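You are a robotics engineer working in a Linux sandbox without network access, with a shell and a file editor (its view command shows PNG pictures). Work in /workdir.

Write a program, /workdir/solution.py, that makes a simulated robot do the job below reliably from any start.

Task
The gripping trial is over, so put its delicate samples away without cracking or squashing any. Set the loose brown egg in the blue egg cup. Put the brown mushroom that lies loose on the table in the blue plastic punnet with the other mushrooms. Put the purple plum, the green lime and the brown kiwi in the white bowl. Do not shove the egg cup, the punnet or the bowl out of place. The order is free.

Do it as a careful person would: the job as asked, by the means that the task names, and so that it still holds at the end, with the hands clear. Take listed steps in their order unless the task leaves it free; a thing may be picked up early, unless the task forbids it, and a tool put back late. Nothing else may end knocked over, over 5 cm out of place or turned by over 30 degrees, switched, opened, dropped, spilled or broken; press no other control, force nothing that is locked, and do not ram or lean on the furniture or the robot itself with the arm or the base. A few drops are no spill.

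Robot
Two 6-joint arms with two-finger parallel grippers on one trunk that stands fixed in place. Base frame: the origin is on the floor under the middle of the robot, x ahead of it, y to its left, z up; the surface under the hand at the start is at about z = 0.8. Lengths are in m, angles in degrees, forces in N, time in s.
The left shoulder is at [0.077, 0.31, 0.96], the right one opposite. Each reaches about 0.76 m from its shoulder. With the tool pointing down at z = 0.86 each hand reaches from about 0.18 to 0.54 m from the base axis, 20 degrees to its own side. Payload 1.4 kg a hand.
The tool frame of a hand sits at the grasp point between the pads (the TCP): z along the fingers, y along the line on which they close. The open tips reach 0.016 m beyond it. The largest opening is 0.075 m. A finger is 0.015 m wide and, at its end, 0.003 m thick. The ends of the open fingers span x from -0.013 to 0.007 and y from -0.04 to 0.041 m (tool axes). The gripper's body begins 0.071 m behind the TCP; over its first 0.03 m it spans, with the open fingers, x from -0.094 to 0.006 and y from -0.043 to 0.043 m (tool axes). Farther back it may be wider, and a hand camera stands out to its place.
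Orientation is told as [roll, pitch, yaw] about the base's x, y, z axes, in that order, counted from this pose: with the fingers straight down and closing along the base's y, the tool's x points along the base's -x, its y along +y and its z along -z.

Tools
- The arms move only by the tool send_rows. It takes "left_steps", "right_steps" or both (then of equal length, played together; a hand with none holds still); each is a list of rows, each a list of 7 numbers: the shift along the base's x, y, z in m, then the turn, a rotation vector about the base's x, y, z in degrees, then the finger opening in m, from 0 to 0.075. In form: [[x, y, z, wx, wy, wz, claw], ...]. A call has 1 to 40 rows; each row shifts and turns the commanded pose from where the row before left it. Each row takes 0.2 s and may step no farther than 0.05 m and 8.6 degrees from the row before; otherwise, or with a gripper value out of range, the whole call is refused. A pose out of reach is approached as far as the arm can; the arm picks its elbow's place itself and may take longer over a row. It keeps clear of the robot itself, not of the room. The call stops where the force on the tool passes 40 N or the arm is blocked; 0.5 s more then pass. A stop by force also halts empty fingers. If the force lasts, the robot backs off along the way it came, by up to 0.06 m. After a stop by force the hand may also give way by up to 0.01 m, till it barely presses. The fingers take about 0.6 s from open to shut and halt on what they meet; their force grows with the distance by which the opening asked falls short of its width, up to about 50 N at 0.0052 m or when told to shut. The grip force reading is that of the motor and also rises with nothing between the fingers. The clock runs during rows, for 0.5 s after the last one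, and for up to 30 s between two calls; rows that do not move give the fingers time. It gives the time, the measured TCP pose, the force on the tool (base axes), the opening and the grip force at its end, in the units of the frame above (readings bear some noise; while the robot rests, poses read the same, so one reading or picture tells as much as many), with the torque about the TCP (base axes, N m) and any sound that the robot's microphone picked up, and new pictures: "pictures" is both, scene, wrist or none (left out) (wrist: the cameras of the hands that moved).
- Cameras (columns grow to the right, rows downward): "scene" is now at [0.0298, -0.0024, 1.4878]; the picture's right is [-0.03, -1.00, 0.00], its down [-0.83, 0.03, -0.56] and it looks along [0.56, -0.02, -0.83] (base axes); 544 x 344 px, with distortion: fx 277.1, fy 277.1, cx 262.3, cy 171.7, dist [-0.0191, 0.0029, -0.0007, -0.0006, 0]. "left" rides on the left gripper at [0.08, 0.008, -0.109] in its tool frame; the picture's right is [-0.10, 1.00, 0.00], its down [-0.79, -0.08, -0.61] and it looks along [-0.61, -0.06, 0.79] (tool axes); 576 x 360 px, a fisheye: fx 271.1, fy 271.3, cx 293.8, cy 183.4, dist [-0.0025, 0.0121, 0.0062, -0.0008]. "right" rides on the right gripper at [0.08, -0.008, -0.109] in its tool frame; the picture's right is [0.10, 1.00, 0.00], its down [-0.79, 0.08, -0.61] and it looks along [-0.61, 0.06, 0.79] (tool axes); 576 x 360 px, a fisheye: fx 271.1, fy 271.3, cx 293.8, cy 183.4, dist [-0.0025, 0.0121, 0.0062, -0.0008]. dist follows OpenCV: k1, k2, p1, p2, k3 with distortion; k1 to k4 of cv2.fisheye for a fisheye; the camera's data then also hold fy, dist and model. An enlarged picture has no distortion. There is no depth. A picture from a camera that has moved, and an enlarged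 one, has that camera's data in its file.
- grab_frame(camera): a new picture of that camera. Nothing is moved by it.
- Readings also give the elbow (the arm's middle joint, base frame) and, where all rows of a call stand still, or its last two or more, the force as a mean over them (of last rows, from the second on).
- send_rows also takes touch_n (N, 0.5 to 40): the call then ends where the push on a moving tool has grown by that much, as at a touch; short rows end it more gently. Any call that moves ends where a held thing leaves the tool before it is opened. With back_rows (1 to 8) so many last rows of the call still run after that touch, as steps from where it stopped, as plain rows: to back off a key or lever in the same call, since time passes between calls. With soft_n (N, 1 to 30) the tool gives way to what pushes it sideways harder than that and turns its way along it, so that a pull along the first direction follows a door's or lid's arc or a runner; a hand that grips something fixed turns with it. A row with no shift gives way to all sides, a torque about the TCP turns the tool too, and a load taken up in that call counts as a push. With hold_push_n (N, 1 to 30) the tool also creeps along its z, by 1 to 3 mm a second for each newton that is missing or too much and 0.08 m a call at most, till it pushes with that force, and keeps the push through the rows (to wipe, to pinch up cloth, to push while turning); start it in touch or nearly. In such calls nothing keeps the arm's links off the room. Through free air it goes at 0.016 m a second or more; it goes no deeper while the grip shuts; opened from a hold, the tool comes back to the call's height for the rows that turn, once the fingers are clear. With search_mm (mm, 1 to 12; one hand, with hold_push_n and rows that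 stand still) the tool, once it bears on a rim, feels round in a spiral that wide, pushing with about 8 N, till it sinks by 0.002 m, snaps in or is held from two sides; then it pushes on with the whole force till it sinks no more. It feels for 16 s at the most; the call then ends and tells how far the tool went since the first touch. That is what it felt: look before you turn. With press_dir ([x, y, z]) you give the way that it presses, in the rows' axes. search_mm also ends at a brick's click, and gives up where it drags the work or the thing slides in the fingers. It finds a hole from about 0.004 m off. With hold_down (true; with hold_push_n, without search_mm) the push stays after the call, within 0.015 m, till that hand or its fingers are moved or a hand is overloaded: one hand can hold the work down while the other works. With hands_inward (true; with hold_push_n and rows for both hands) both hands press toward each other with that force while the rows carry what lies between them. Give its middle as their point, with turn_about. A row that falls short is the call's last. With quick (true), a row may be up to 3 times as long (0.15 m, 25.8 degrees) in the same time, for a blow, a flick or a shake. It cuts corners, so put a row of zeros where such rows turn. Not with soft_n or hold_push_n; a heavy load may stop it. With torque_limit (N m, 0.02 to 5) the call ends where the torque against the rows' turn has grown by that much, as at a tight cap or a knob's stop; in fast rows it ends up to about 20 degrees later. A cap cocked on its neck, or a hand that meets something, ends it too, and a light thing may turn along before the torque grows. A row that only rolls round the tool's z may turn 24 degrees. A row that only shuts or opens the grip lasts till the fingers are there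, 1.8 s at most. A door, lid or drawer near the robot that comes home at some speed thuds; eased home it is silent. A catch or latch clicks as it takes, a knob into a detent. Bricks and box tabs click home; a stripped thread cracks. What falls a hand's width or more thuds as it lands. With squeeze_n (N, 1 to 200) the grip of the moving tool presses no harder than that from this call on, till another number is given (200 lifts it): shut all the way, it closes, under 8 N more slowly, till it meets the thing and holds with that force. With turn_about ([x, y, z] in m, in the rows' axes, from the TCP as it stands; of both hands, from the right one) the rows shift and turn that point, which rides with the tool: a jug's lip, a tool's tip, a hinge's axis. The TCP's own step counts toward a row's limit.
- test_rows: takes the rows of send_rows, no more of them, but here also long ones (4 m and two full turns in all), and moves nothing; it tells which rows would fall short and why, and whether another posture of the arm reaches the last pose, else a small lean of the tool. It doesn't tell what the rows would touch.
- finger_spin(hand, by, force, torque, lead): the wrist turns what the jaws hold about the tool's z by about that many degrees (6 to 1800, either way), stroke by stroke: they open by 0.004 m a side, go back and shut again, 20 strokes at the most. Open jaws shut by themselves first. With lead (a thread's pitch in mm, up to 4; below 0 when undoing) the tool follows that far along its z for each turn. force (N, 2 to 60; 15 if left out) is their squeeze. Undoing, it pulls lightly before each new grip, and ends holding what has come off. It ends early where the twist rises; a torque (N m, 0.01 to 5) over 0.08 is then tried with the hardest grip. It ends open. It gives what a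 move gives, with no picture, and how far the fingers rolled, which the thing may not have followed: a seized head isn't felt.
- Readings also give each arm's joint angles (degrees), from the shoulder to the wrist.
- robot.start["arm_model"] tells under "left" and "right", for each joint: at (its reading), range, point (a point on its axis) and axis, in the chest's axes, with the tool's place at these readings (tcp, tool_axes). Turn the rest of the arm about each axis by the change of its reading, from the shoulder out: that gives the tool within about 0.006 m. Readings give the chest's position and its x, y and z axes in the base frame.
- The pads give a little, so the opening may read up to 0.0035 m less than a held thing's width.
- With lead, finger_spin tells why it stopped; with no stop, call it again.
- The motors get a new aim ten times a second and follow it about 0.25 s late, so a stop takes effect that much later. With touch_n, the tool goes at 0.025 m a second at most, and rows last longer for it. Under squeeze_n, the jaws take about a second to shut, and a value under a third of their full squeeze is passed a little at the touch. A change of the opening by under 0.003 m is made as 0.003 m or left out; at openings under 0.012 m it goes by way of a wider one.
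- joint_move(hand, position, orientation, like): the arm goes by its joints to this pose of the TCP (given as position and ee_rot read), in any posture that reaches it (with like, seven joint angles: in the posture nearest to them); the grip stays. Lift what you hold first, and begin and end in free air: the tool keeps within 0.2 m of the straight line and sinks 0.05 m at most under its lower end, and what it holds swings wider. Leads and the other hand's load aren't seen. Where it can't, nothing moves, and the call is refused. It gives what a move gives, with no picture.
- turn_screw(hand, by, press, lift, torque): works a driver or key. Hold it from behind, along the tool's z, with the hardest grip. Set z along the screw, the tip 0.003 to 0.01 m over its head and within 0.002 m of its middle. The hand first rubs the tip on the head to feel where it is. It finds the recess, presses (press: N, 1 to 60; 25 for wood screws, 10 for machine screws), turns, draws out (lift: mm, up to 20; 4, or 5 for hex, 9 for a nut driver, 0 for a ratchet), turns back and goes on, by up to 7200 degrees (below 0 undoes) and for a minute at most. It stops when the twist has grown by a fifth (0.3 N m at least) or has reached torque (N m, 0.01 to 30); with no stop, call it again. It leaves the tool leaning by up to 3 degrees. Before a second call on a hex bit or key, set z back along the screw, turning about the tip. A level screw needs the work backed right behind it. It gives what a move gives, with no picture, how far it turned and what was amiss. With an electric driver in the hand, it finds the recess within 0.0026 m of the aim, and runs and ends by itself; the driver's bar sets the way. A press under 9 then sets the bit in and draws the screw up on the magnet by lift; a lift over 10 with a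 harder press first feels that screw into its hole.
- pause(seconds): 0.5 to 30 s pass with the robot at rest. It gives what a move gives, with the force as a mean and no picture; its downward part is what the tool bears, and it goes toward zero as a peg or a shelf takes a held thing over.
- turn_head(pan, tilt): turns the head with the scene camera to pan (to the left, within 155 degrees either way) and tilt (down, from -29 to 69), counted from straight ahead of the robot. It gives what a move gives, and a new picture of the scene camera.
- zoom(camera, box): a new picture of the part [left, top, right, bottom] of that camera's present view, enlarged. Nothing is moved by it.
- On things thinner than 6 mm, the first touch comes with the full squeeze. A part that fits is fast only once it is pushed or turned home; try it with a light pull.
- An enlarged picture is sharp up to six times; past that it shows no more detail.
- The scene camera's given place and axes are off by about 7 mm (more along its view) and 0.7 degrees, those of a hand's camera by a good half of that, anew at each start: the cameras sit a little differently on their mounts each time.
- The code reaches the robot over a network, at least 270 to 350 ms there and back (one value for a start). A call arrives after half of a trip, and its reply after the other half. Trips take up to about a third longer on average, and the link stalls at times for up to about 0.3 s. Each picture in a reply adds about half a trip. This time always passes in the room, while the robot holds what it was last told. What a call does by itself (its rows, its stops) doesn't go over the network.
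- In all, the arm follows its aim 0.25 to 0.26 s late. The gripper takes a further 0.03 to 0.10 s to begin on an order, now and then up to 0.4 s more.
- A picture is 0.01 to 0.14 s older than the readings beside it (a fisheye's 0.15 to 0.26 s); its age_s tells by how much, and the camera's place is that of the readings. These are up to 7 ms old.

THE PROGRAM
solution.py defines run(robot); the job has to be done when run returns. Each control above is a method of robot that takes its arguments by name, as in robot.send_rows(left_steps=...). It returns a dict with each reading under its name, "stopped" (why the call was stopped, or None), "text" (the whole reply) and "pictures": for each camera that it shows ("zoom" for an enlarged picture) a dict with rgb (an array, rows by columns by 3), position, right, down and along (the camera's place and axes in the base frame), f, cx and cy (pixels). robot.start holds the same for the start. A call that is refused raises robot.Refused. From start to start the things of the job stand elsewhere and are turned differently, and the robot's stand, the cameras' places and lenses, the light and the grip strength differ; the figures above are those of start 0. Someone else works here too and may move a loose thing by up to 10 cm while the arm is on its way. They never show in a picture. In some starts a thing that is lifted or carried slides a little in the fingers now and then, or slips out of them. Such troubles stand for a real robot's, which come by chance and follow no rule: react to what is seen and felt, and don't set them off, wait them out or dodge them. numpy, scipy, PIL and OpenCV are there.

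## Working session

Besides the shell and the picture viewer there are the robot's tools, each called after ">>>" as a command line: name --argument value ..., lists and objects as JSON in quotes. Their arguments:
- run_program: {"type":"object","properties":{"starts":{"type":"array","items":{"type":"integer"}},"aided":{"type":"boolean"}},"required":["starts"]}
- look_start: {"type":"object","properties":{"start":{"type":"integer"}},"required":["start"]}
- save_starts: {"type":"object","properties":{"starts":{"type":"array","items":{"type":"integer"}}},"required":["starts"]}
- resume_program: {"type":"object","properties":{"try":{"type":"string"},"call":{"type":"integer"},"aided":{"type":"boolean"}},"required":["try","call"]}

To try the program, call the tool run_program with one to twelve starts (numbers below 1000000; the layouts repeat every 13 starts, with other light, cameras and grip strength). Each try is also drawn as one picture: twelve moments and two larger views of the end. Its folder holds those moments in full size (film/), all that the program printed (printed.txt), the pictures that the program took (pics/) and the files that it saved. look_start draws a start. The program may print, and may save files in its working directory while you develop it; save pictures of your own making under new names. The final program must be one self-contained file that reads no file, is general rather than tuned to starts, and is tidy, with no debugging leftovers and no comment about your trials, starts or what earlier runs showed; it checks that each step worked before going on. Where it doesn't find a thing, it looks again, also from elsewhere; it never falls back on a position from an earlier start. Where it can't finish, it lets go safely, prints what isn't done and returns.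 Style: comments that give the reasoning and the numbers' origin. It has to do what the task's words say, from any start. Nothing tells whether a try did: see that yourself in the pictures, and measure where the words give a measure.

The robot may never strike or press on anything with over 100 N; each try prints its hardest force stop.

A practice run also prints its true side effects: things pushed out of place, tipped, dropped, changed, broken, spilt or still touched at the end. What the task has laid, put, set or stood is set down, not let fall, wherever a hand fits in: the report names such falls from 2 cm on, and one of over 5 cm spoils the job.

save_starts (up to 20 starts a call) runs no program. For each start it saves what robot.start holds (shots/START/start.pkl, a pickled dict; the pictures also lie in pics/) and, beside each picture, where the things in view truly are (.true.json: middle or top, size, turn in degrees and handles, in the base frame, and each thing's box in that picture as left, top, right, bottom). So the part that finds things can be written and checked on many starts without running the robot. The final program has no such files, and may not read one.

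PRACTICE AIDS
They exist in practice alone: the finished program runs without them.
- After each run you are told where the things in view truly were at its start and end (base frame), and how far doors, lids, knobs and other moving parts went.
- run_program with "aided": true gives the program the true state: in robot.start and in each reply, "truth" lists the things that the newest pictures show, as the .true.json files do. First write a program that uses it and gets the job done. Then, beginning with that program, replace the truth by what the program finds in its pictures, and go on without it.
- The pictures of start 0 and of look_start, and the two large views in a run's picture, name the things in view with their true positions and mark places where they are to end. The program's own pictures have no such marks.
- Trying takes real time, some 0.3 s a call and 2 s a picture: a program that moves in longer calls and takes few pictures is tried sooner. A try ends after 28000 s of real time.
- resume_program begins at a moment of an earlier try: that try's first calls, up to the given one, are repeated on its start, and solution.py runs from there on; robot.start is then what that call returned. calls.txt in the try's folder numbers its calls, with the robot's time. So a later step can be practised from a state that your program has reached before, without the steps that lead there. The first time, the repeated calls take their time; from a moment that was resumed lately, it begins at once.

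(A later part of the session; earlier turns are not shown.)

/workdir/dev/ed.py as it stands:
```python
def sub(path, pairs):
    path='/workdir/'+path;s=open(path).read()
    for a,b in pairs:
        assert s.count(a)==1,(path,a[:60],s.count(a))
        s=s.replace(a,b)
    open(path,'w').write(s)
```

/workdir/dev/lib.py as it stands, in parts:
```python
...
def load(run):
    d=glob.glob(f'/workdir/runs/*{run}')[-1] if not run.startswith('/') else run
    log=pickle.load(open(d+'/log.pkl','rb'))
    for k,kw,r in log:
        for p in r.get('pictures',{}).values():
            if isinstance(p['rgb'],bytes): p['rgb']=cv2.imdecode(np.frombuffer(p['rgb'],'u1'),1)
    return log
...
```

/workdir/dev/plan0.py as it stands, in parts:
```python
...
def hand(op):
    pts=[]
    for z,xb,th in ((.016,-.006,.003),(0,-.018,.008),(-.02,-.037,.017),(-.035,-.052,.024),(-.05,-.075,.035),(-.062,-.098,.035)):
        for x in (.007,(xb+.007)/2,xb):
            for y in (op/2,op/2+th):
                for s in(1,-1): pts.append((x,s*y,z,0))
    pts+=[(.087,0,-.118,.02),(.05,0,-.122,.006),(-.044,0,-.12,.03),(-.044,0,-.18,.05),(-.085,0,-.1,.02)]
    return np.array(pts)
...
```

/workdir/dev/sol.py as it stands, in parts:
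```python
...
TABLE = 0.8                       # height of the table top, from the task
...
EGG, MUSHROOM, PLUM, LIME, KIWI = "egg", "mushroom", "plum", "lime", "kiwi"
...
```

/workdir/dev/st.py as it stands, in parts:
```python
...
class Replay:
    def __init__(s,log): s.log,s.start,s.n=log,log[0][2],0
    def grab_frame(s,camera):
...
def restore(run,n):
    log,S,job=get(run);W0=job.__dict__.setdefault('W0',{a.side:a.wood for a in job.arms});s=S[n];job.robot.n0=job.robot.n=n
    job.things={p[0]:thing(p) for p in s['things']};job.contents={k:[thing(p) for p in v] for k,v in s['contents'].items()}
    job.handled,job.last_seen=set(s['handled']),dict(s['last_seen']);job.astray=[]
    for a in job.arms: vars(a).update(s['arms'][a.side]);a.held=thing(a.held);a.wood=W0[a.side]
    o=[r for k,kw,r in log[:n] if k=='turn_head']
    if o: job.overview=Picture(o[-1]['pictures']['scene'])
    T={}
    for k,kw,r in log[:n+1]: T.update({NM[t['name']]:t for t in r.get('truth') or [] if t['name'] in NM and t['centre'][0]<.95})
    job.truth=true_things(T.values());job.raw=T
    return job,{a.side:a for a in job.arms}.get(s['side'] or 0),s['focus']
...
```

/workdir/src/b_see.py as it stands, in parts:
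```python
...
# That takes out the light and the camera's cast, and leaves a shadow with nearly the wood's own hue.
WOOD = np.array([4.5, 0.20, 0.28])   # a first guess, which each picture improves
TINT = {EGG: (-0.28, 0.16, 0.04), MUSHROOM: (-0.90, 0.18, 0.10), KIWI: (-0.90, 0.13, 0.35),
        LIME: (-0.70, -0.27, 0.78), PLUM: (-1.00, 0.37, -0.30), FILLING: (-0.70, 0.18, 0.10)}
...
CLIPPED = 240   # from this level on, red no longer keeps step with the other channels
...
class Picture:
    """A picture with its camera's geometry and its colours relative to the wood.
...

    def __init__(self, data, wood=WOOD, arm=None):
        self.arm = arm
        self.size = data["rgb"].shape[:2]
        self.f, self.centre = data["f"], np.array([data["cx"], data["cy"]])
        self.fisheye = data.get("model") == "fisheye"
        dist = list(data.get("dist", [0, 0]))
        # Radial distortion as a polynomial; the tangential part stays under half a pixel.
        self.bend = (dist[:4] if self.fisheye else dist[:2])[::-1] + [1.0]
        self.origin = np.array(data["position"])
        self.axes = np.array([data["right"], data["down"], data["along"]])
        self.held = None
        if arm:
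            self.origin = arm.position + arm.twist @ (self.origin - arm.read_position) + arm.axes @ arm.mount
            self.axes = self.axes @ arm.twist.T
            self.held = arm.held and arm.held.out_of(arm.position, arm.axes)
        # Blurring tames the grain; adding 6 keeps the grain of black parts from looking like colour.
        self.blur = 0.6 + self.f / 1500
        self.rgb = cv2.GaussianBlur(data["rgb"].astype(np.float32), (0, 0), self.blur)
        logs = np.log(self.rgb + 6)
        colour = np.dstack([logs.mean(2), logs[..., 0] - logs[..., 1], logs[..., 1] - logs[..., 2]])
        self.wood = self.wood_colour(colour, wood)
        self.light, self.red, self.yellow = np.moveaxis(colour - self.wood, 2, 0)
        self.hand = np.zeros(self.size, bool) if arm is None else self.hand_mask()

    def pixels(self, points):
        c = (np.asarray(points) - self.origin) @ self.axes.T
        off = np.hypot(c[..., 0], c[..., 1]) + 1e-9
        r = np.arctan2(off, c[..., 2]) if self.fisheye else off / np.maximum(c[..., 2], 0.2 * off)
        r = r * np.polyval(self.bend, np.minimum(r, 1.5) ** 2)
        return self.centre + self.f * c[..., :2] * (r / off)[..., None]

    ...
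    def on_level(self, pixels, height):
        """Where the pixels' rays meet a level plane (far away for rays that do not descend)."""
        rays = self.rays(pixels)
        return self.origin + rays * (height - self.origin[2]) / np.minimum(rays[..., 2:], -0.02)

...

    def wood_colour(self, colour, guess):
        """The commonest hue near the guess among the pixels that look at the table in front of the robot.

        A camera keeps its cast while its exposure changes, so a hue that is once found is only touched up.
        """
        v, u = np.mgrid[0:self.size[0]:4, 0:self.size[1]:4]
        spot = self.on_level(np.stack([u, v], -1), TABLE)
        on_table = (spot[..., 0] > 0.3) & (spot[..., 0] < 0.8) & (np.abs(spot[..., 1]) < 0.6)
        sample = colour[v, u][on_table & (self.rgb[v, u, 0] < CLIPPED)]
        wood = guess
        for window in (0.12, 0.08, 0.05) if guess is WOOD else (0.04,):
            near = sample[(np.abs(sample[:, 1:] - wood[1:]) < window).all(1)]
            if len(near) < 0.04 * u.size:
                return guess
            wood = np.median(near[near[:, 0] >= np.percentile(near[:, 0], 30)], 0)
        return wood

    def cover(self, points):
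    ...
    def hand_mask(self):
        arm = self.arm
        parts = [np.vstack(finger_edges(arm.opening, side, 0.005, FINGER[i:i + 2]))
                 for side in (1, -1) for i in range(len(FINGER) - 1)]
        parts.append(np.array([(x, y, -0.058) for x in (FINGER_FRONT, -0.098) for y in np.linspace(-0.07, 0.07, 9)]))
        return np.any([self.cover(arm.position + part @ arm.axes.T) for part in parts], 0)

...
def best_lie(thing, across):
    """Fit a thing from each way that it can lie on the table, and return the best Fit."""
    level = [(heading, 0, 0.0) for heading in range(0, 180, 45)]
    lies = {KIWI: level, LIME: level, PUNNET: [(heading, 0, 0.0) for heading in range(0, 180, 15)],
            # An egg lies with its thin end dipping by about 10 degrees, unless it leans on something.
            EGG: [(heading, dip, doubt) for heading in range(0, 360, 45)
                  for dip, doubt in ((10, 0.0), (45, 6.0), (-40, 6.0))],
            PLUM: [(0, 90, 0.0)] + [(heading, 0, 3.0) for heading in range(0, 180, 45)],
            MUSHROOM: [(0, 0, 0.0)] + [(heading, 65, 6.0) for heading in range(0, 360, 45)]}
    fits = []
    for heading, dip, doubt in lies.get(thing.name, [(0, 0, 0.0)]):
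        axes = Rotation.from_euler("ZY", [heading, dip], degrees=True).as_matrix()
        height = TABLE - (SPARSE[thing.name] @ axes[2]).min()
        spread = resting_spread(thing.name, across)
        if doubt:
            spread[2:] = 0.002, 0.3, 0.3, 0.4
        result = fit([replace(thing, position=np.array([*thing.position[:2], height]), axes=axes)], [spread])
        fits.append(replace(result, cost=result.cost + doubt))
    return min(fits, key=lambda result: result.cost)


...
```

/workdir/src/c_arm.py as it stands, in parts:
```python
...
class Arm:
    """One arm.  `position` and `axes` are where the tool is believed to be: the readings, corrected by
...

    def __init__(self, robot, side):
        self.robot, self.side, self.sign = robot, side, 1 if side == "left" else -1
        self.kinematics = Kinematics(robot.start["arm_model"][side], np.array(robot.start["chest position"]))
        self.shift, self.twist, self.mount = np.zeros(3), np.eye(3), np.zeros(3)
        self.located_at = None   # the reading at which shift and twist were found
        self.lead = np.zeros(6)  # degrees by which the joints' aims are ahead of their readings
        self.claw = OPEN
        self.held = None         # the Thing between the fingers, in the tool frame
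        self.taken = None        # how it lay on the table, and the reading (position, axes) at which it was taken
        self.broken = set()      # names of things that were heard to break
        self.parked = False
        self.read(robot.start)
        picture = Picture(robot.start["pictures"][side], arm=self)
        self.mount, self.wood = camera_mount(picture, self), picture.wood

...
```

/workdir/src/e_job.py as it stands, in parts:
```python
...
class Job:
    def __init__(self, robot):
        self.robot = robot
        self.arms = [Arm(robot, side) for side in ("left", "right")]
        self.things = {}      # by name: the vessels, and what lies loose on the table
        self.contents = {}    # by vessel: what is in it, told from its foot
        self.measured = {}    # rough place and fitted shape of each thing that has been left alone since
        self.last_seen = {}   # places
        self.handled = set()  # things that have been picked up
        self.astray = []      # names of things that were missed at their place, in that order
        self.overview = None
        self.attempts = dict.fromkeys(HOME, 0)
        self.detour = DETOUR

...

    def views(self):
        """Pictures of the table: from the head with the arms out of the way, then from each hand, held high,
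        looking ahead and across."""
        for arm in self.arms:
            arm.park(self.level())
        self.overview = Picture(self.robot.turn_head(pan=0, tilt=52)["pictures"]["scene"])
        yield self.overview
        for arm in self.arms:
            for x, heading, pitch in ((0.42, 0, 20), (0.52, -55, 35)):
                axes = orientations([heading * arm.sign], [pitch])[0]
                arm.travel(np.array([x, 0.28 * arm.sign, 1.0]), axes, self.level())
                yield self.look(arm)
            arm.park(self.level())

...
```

View /workdir/dev/m1.png

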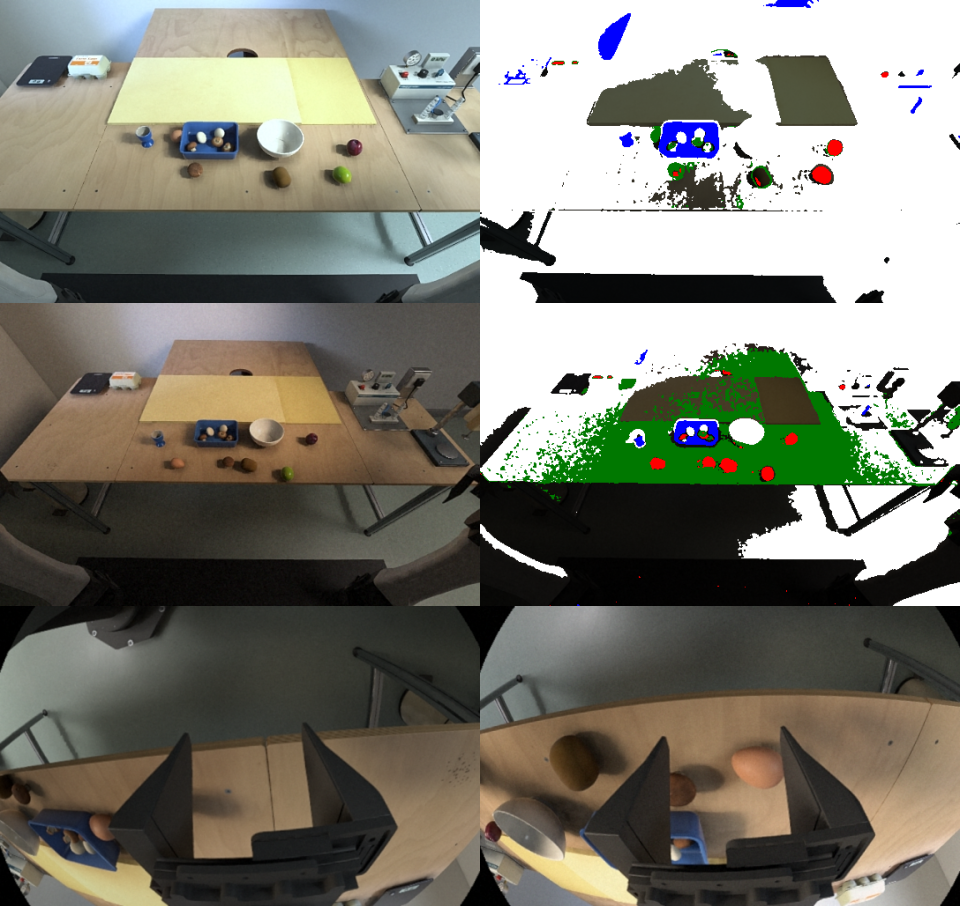

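```bash
cd /workdir/dev; python - <<'E'
from ed import sub
sub('src/b_see.py',[
("WOOD = np.array([4.5, 0.20, 0.28])   # a first guess, which each picture improves\n",
 "WOOD = np.array([4.5, 0.20, 0.28])   # under neutral light\n"
 "# By how much the wood's hue may differ: from that, between two cameras, and between one camera's pictures.\n"
 "ANY_LIGHT, ANY_CAMERA, SAME_CAMERA = 0.3, 0.15, 0.04\n"),
("def __init__(self, data, wood=WOOD, arm=None):","def __init__(self, data, wood, arm=None, doubt=SAME_CAMERA):"),
('''        self.wood = self.wood_colour(colour, wood)
        self.light, self.red, self.yellow = np.moveaxis(colour - self.wood, 2, 0)
        self.hand = np.zeros(self.size, bool) if arm is None else self.hand_mask()
''','''        self.hand = np.zeros(self.size, bool) if arm is None else self.hand_mask()
        self.wood = self.wood_colour(colour, wood, doubt)
        self.light, self.red, self.yellow = np.moveaxis(colour - self.wood, 2, 0)
'''),
('''    def wood_colour(self, colour, guess):
        """The commonest hue near the guess among the pixels that look at the table in front of the robot.

        A camera keeps its cast while its exposure changes, so a hue that is once found is only touched up.
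        """
        v, u = np.mgrid[0:self.size[0]:4, 0:self.size[1]:4]
        spot = self.on_level(np.stack([u, v], -1), TABLE)
        on_table = (spot[..., 0] > 0.3) & (spot[..., 0] < 0.8) & (np.abs(spot[..., 1]) < 0.6)
        sample = colour[v, u][on_table & (self.rgb[v, u, 0] < CLIPPED)]
        wood = guess
        for window in (0.12, 0.08, 0.05) if guess is WOOD else (0.04,):
            near = sample[(np.abs(sample[:, 1:] - wood[1:]) < window).all(1)]
            if len(near) < 0.04 * u.size:
                return guess
            wood = np.median(near[near[:, 0] >= np.percentile(near[:, 0], 30)], 0)
        return wood
''','''    def wood_colour(self, colour, wood, doubt):
        """The commonest colour, within `doubt` of a guess, among the lit pixels that look at the table.

        A hue that is new is taken only from the strip between the floor and the mat, on which the job lies.
        A camera keeps its cast while its exposure changes, so later it is only touched up, on plenty of pixels.
        """
        near, far, least = (0.42, 0.62, 0.002) if doubt > SAME_CAMERA else (0.3, 0.8, 0.04)
        v, u = np.mgrid[0:self.size[0]:4, 0:self.size[1]:4]
        x, y, _ = np.moveaxis(self.on_level(np.stack([u, v], -1), TABLE), 2, 0)
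        usable = (self.rgb[v, u, 0] < CLIPPED) & ~self.hand[v, u]
        sample = colour[v, u][usable & (x > near) & (x < far) & (np.abs(y) < 0.6)]
        for window in (ANY_LIGHT, ANY_CAMERA, 0.08, SAME_CAMERA):
            alike = sample[(np.abs(sample[:, 1:] - wood[1:]) < window).all(1)]
            if window <= doubt and len(alike) > least * u.size:
                wood = np.median(alike[alike[:, 0] >= np.percentile(alike[:, 0], 30)], 0)
        return wood
'''),
("[(heading, 65, 6.0) for heading in range(0, 360, 45)]}","[(heading, 52, 6.0) for heading in range(0, 360, 45)]}"),
("            MUSHROOM: [(0, 0, 0.0)]","            # A mushroom that has tipped over rests on the edges of its cap and its stem.\n            MUSHROOM: [(0, 0, 0.0)]"),
])
sub('src/c_arm.py',[
("    def __init__(self, robot, side):","    def __init__(self, robot, side, wood):"),
('picture = Picture(robot.start["pictures"][side], arm=self)','picture = Picture(robot.start["pictures"][side], wood, self, ANY_CAMERA)'),
])
sub('src/e_job.py',[
('''        self.arms = [Arm(robot, side) for side in ("left", "right")]
''','''        self.overview = self.head_picture()
        self.arms = [Arm(robot, side, self.overview.wood) for side in ("left", "right")]
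'''),
("        self.overview = None\n",""),
('''    def views(self):''','''    def head_picture(self):
        return Picture(self.robot.turn_head(pan=0, tilt=52)["pictures"]["scene"], WOOD, doubt=ANY_LIGHT)

    def views(self):'''),
('''self.overview = Picture(self.robot.turn_head(pan=0, tilt=52)["pictures"]["scene"])''','self.overview = self.head_picture()'),
])
E
cat >> lib.py <<'E'
def head(d): return Picture(d,WOOD,doubt=ANY_LIGHT)
E
sed -i "s/    def __init__(s,log): s.log,s.start,s.n=log,log\[0\]\[2\],0/&\n    def turn_head(s,**k): return next(r for k,kw,r in s.log if k=='turn_head')/; s/job.overview=Picture(o\[-1\]\['pictures'\]\['scene'\])/job.overview=head(o[-1]['pictures']['scene'])/" st.py
sed -i "s/^    def __init__(s,k): s.start=.*/&\n    def turn_head(s,**k): return s.start/" plan.py
cat > wd4.py <<'E'
from lib import *
import re
np.set_printoptions(precision=2)
S=pickle.load(open('wd3.pkl','rb'));REF={}
for l in open('wd2.txt'):
    for h,v in re.findall(r'\| (\w) \[(.*?)\]',l): REF[int(l.split()[0][4:]),h]=np.array(v.split(),float)
class R: pass
D=[];X=[];E=[]
for k,(s,o) in S.items():
    r=R();r.start=s;w0=head(s['pictures']['scene']).wood;w=head(o['pictures']['scene']).wood if o else w0
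    D.append(abs(w-w0)[1:].max())
    if D[-1]>.03: print(k,'head start/overview',w0,w,s['head pan, tilt'])
    for h in('left','right'):
        a=Arm(r,h,w).wood;X.append((a-w)[1:])
        if (k,h[0]) in REF:
            E.append(abs(a[1:]-REF[k,h[0]]).max())
            if E[-1]>.04: print(k,h,a,REF[k,h[0]])
        if abs(X[-1]).max()>.09: print(k,h,'far from head',a,w)
print(np.percentile(X,[0,5,50,95,100],axis=0).T,np.percentile(E,[50,90,100]))
E
python wd4.py; ./n.sh 019_start73 'egg' 190 | head -20;  ./n.sh 019_start63 'look.*egg|!|ARRIVED|release|SURVEY' 190 | tail -22
```

```text
1 left far from head [4.92 0.11 0.28] [4.68 0.26 0.36]
6 left far from head [5.24 0.16 0.19] [4.95 0.23 0.28]
6 right far from head [5.01 0.14 0.23] [4.95 0.23 0.28]
21 left [5.03 0.16 0.26] [0.18 0.3 ]
23 left [5.07 0.31 0.34] [0.32 0.39]
25 left far from head [5.11 0.1  0.17] [4.88 0.2  0.24]
27 left [5.02 0.19 0.23] [0.17 0.18]
31 left far from head [4.99 0.12 0.16] [4.84 0.21 0.29]
42 head start/overview [4.84 0.26 0.3 ] [4.98 0.27 0.34] [-3.0, 46.6]
44 head start/overview [4.5  0.15 0.24] [4.74 0.17 0.28] [-6.6, 48.8]
44 left [4.81 0.18 0.23] [0.17 0.32]
47 head start/overview [4.82 0.21 0.28] [4.89 0.23 0.32] [8.2, 44.3]
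47 left far from head [5.17 0.14 0.2 ] [4.89 0.23 0.32]
59 right far from head [5.08 0.17 0.28] [5.02 0.28 0.36]
63 left far from head [4.88 0.18 0.24] [5.06 0.07 0.2 ]
63 right far from head [5.04 0.17 0.27] [5.06 0.07 0.2 ]
64 left [5.2  0.11 0.21] [0.14 0.25]
71 left far from head [5.1  0.16 0.25] [5.13 0.23 0.34]
[[-0.15 -0.08 -0.02  0.04  0.11]
 [-0.13 -0.08 -0.02  0.03  0.08]] [0.01 0.03 0.09]
#16 inspect egg cup head 0
#16 t=11 SURVEY done [] {'punnet': 5, 'bowl': 0, 'egg cup': 0}
 egg cup [635. 295. 800.] h0/d-0 err[-4. -7. 0.]
 egg [479.6 416.9 820.7] h151/d10 err[-5.4 -5.1 0.7]
#39 t=65 SURVEY done ['kiwi'] {'punnet': 5, 'bowl': 1, 'egg cup': 0}
 egg cup [635. 300. 800.] h0/d-0 err[-4. -2. 0.]
#66 t=118 SURVEY done ['kiwi', 'lime'] {'punnet': 5, 'bowl': 2, 'egg cup': 0}
#92 t=163 SURVEY done ['kiwi', 'lime', 'plum'] {'punnet': 5, 'bowl': 3, 'egg cup': 0}
#117 t=214 SURVEY done ['kiwi', 'lime', 'mushroom', 'plum'] {'punnet': 6, 'bowl': 3, 'egg cup': 0}
 cost left egg 11.7
 cost right egg inf
#121 t=220 look left egg at[445.3 450.4 932.4][-15. -5. 2.] shift[-4.4 -5.9 -1.6] twist[-1.8 -0.6 1.8] h159/d1 err[-7.6 1.5 -0.2]
#125 t=224 look left egg at[448.1 446.6 931.5][-17. -6. 2.] shift[-4.9 -4.4 -1.8] twist[-1.7 -0.6 1.9] h159/d2 err[-4.2 -5.2 1.]
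#129 t=228 look left egg at[445.5 442.9 925.][-18. -7. 1.] shift[-4.4 -5.1 -1.7] twist[-1.6 -0.7 1.9] h159/d2 err[-4.8 -3.8 -0.1]
#133 t=231 look left egg at[443.5 441.7 922.1][-18. -7. 1.] shift[-4.8 -5. -1.9] twist[-1.6 -0.6 1.9] h160/d2 err[-3.7 -4.3 0.9]
#137 t=235 look left egg at[442.7 439.5 923.6][-19. -7. 1.] shift[-4.6 -5.2 -1.9] twist[-1.4 -0.6 1.9] h160/d2 err[-4. -4.3 0.6]
#141 t=239 look left egg at[442.7 439.3 923.7][-19. -7. 1.] shift[-4.4 -5.2 -1.9] twist[-1.4 -0.6 1.9] h160/d2 err[-4.1 -4.4 0.4]
#142 ! approach the hand does not come to rest at the egg
#142 ! take the hand does not come to rest at the egg
 !! step the hand does not come to rest at the egg
#148 t=268 look left egg at[590.7 190. 910.3][94. -1. -6.] shift[-0.2 2.4 -16.7] twist[6.3 4.1 -2.7] h-118/d-51 err[17.7 3.1 0.6]
#152 t=272 look left egg at[634.6 187.7 864.2][90. 0. -14.] shift[2.8 2.3 -16.8] twist[6.3 3.9 -2.8] h-115/d-51 err[7.5 4.5 -0.9]
#157 t=278 look left egg at[619.3 189.7 860.6][90. 0. -13.] shift[3.7 3.5 -16.6] twist[6.4 3.9 -2.7] h-155/d-65 err[8.2 3.7 -2.1]
#161 t=282 look left egg at[615.2 185.9 859.8][94. -5. -7.] shift[-0.3 1.3 -18.1] twist[6.6 4. -3.3] h-140/d-63 err[13.3 7.7 -0.4]
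#165 t=287 look left egg at[633.7 192.2 869.9][96. -1. -15.] shift[5.8 2.7 -15.1] twist[6.3 3.7 -3.] h-90/d-58 err[6.5 4.2 -1.9]
#170 t=293 look left egg at[612.6 185.8 850.7][95. -5. -5.] shift[0.7 1.4 -14.2] twist[6.3 4.2 -3.3] h-133/d-54 err[15.4 7.7 -1.6]
#172 ! approach the hand does not come to rest at the egg
#172 ! take the hand does not come to rest at the egg
 !! step the hand does not come to rest at the egg
#178 t=312 SURVEY done ['kiwi', 'lime', 'mushroom', 'plum'] {'punnet': 6, 'egg cup': 0, 'bowl': 3}
#182 t=318 look left egg at[621. 216.6 912.][-64. 47. -0.] shift[8.8 -1.9 -17.3] twist[1.2 3.8 -1.2] h-102/d-30 err[4.4 8.8 -0.5]
#186 t=327 look left egg at[597.2 200.2 919.2][83. 10. -13.] shift[2.3 5.6 -15.8] twist[5.8 4.3 -1.7] h94/d16 err[15.1 0.1 -3.7]
#190 t=332 look left egg at[624.2 177. 851.8][90. 0. -13.] shift[3.5 3.4 -18.] twist[5.7 4.8 -1.9] h-148/d-66 err[9. 9.3 0.]
#195 t=338 look left egg at[623.9 191.9 858.8][90. -1. -14.] shift[5.4 3.1 -16.2] twist[5.4 4.7 -1.9] h-99/d-58 err[8.6 7.6 -1.9]
#199 t=343 look left egg at[612.3 192.6 862.4][94. 0. -7.] shift[-0.2 3.6 -16.2] twist[5.5 5.1 -2.1] h-131/d-50 err[14.1 4.5 -1.6]
#203 t=347 look left egg at[628.6 187.5 863.4][95. -5. -8.] shift[1.1 2.4 -17.4] twist[5.5 4.8 -2.3] h-82/d-61 err[11.9 7.8 1.9]
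#206 t=354 ARRIVED egg at[621.4 193.6 825.6][100. -4. -6.]
#214 t=380 look left egg cup at[615.6 259.6 930.6][-121. -36. 1.] shift[14.6 11.4 -12.5] twist[7.3 3.3 -3.] h0/d-0 err[17.8 12.8 -0.] held[2.8 0. 1.1] err[8. 6.1 -1.7]
#217 t=383 look left egg cup at[608.6 283.8 900.][-119. -33. -0.] shift[15.9 10.5 -11.9] twist[7.1 3.2 -2.4] h0/d-0 err[17.3 12.9 -0.] held[2.8 0. 1.1] err[9. 8.3 -1.4]
#218 t=386 ARRIVED egg cup at[615.1 300.7 879.4][-120. -34. 0.]
 release [616.5 303.2 880.] h159/d-86 err[9.5 9.2 -1.] true [607. 294. 881.] 36
#227 t=403 SURVEY done ['egg', 'kiwi', 'lime', 'mushroom', 'plum'] {'punnet': 6, 'egg cup': 1, 'bowl': 3}
```

```bash
cd /workdir; ls; wc -l src/*.py; ls runs 2>/dev/null | tail -3; ls dev
```

```text
dev
keep
pics
runs
shots
solution.py
src
src_v1
start0
  190 src/a_base.py
  489 src/b_see.py
  232 src/c_arm.py
  193 src/d_plan.py
  490 src/e_job.py
 1594 total
019_start75
019_start76
019_start77
R.txt
build.py
bw.py
bw2.py
cal.py
cal1.py
cal2.py
calls.py
col.py
dr.py
ds.py
ed.py
eg.py
el.py
ev.py
fill.py
fl.py
fl2.py
fr.py
fr2.py
fr3.py
fr4.py
fr5.py
fr6.py
grip.py
kin.py
lib.py
ls.py
m1.png
m2.png
mk.py
mont.py
mountfit.py
mv.py
n.sh
op.py
ov.pkl
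ov.py
ov2.py
ov3.py
p1.py
p2.py
plan.py
plan0.py
pnp.py
relook.py
replay.py
rows.py
rw.py
shapes.py
sl.py
sl2.py
sol.py
st.py
t.py
t2.py
t3.py
tail.py
tint.py
tint2.py
v1.py
v2.py
v3.py
v4.py
v5.py
v6.py
v7.py
vac.py
wd.py
wd2.py
wd2.txt
wd3.pkl
wd3.py
wd4.py
```

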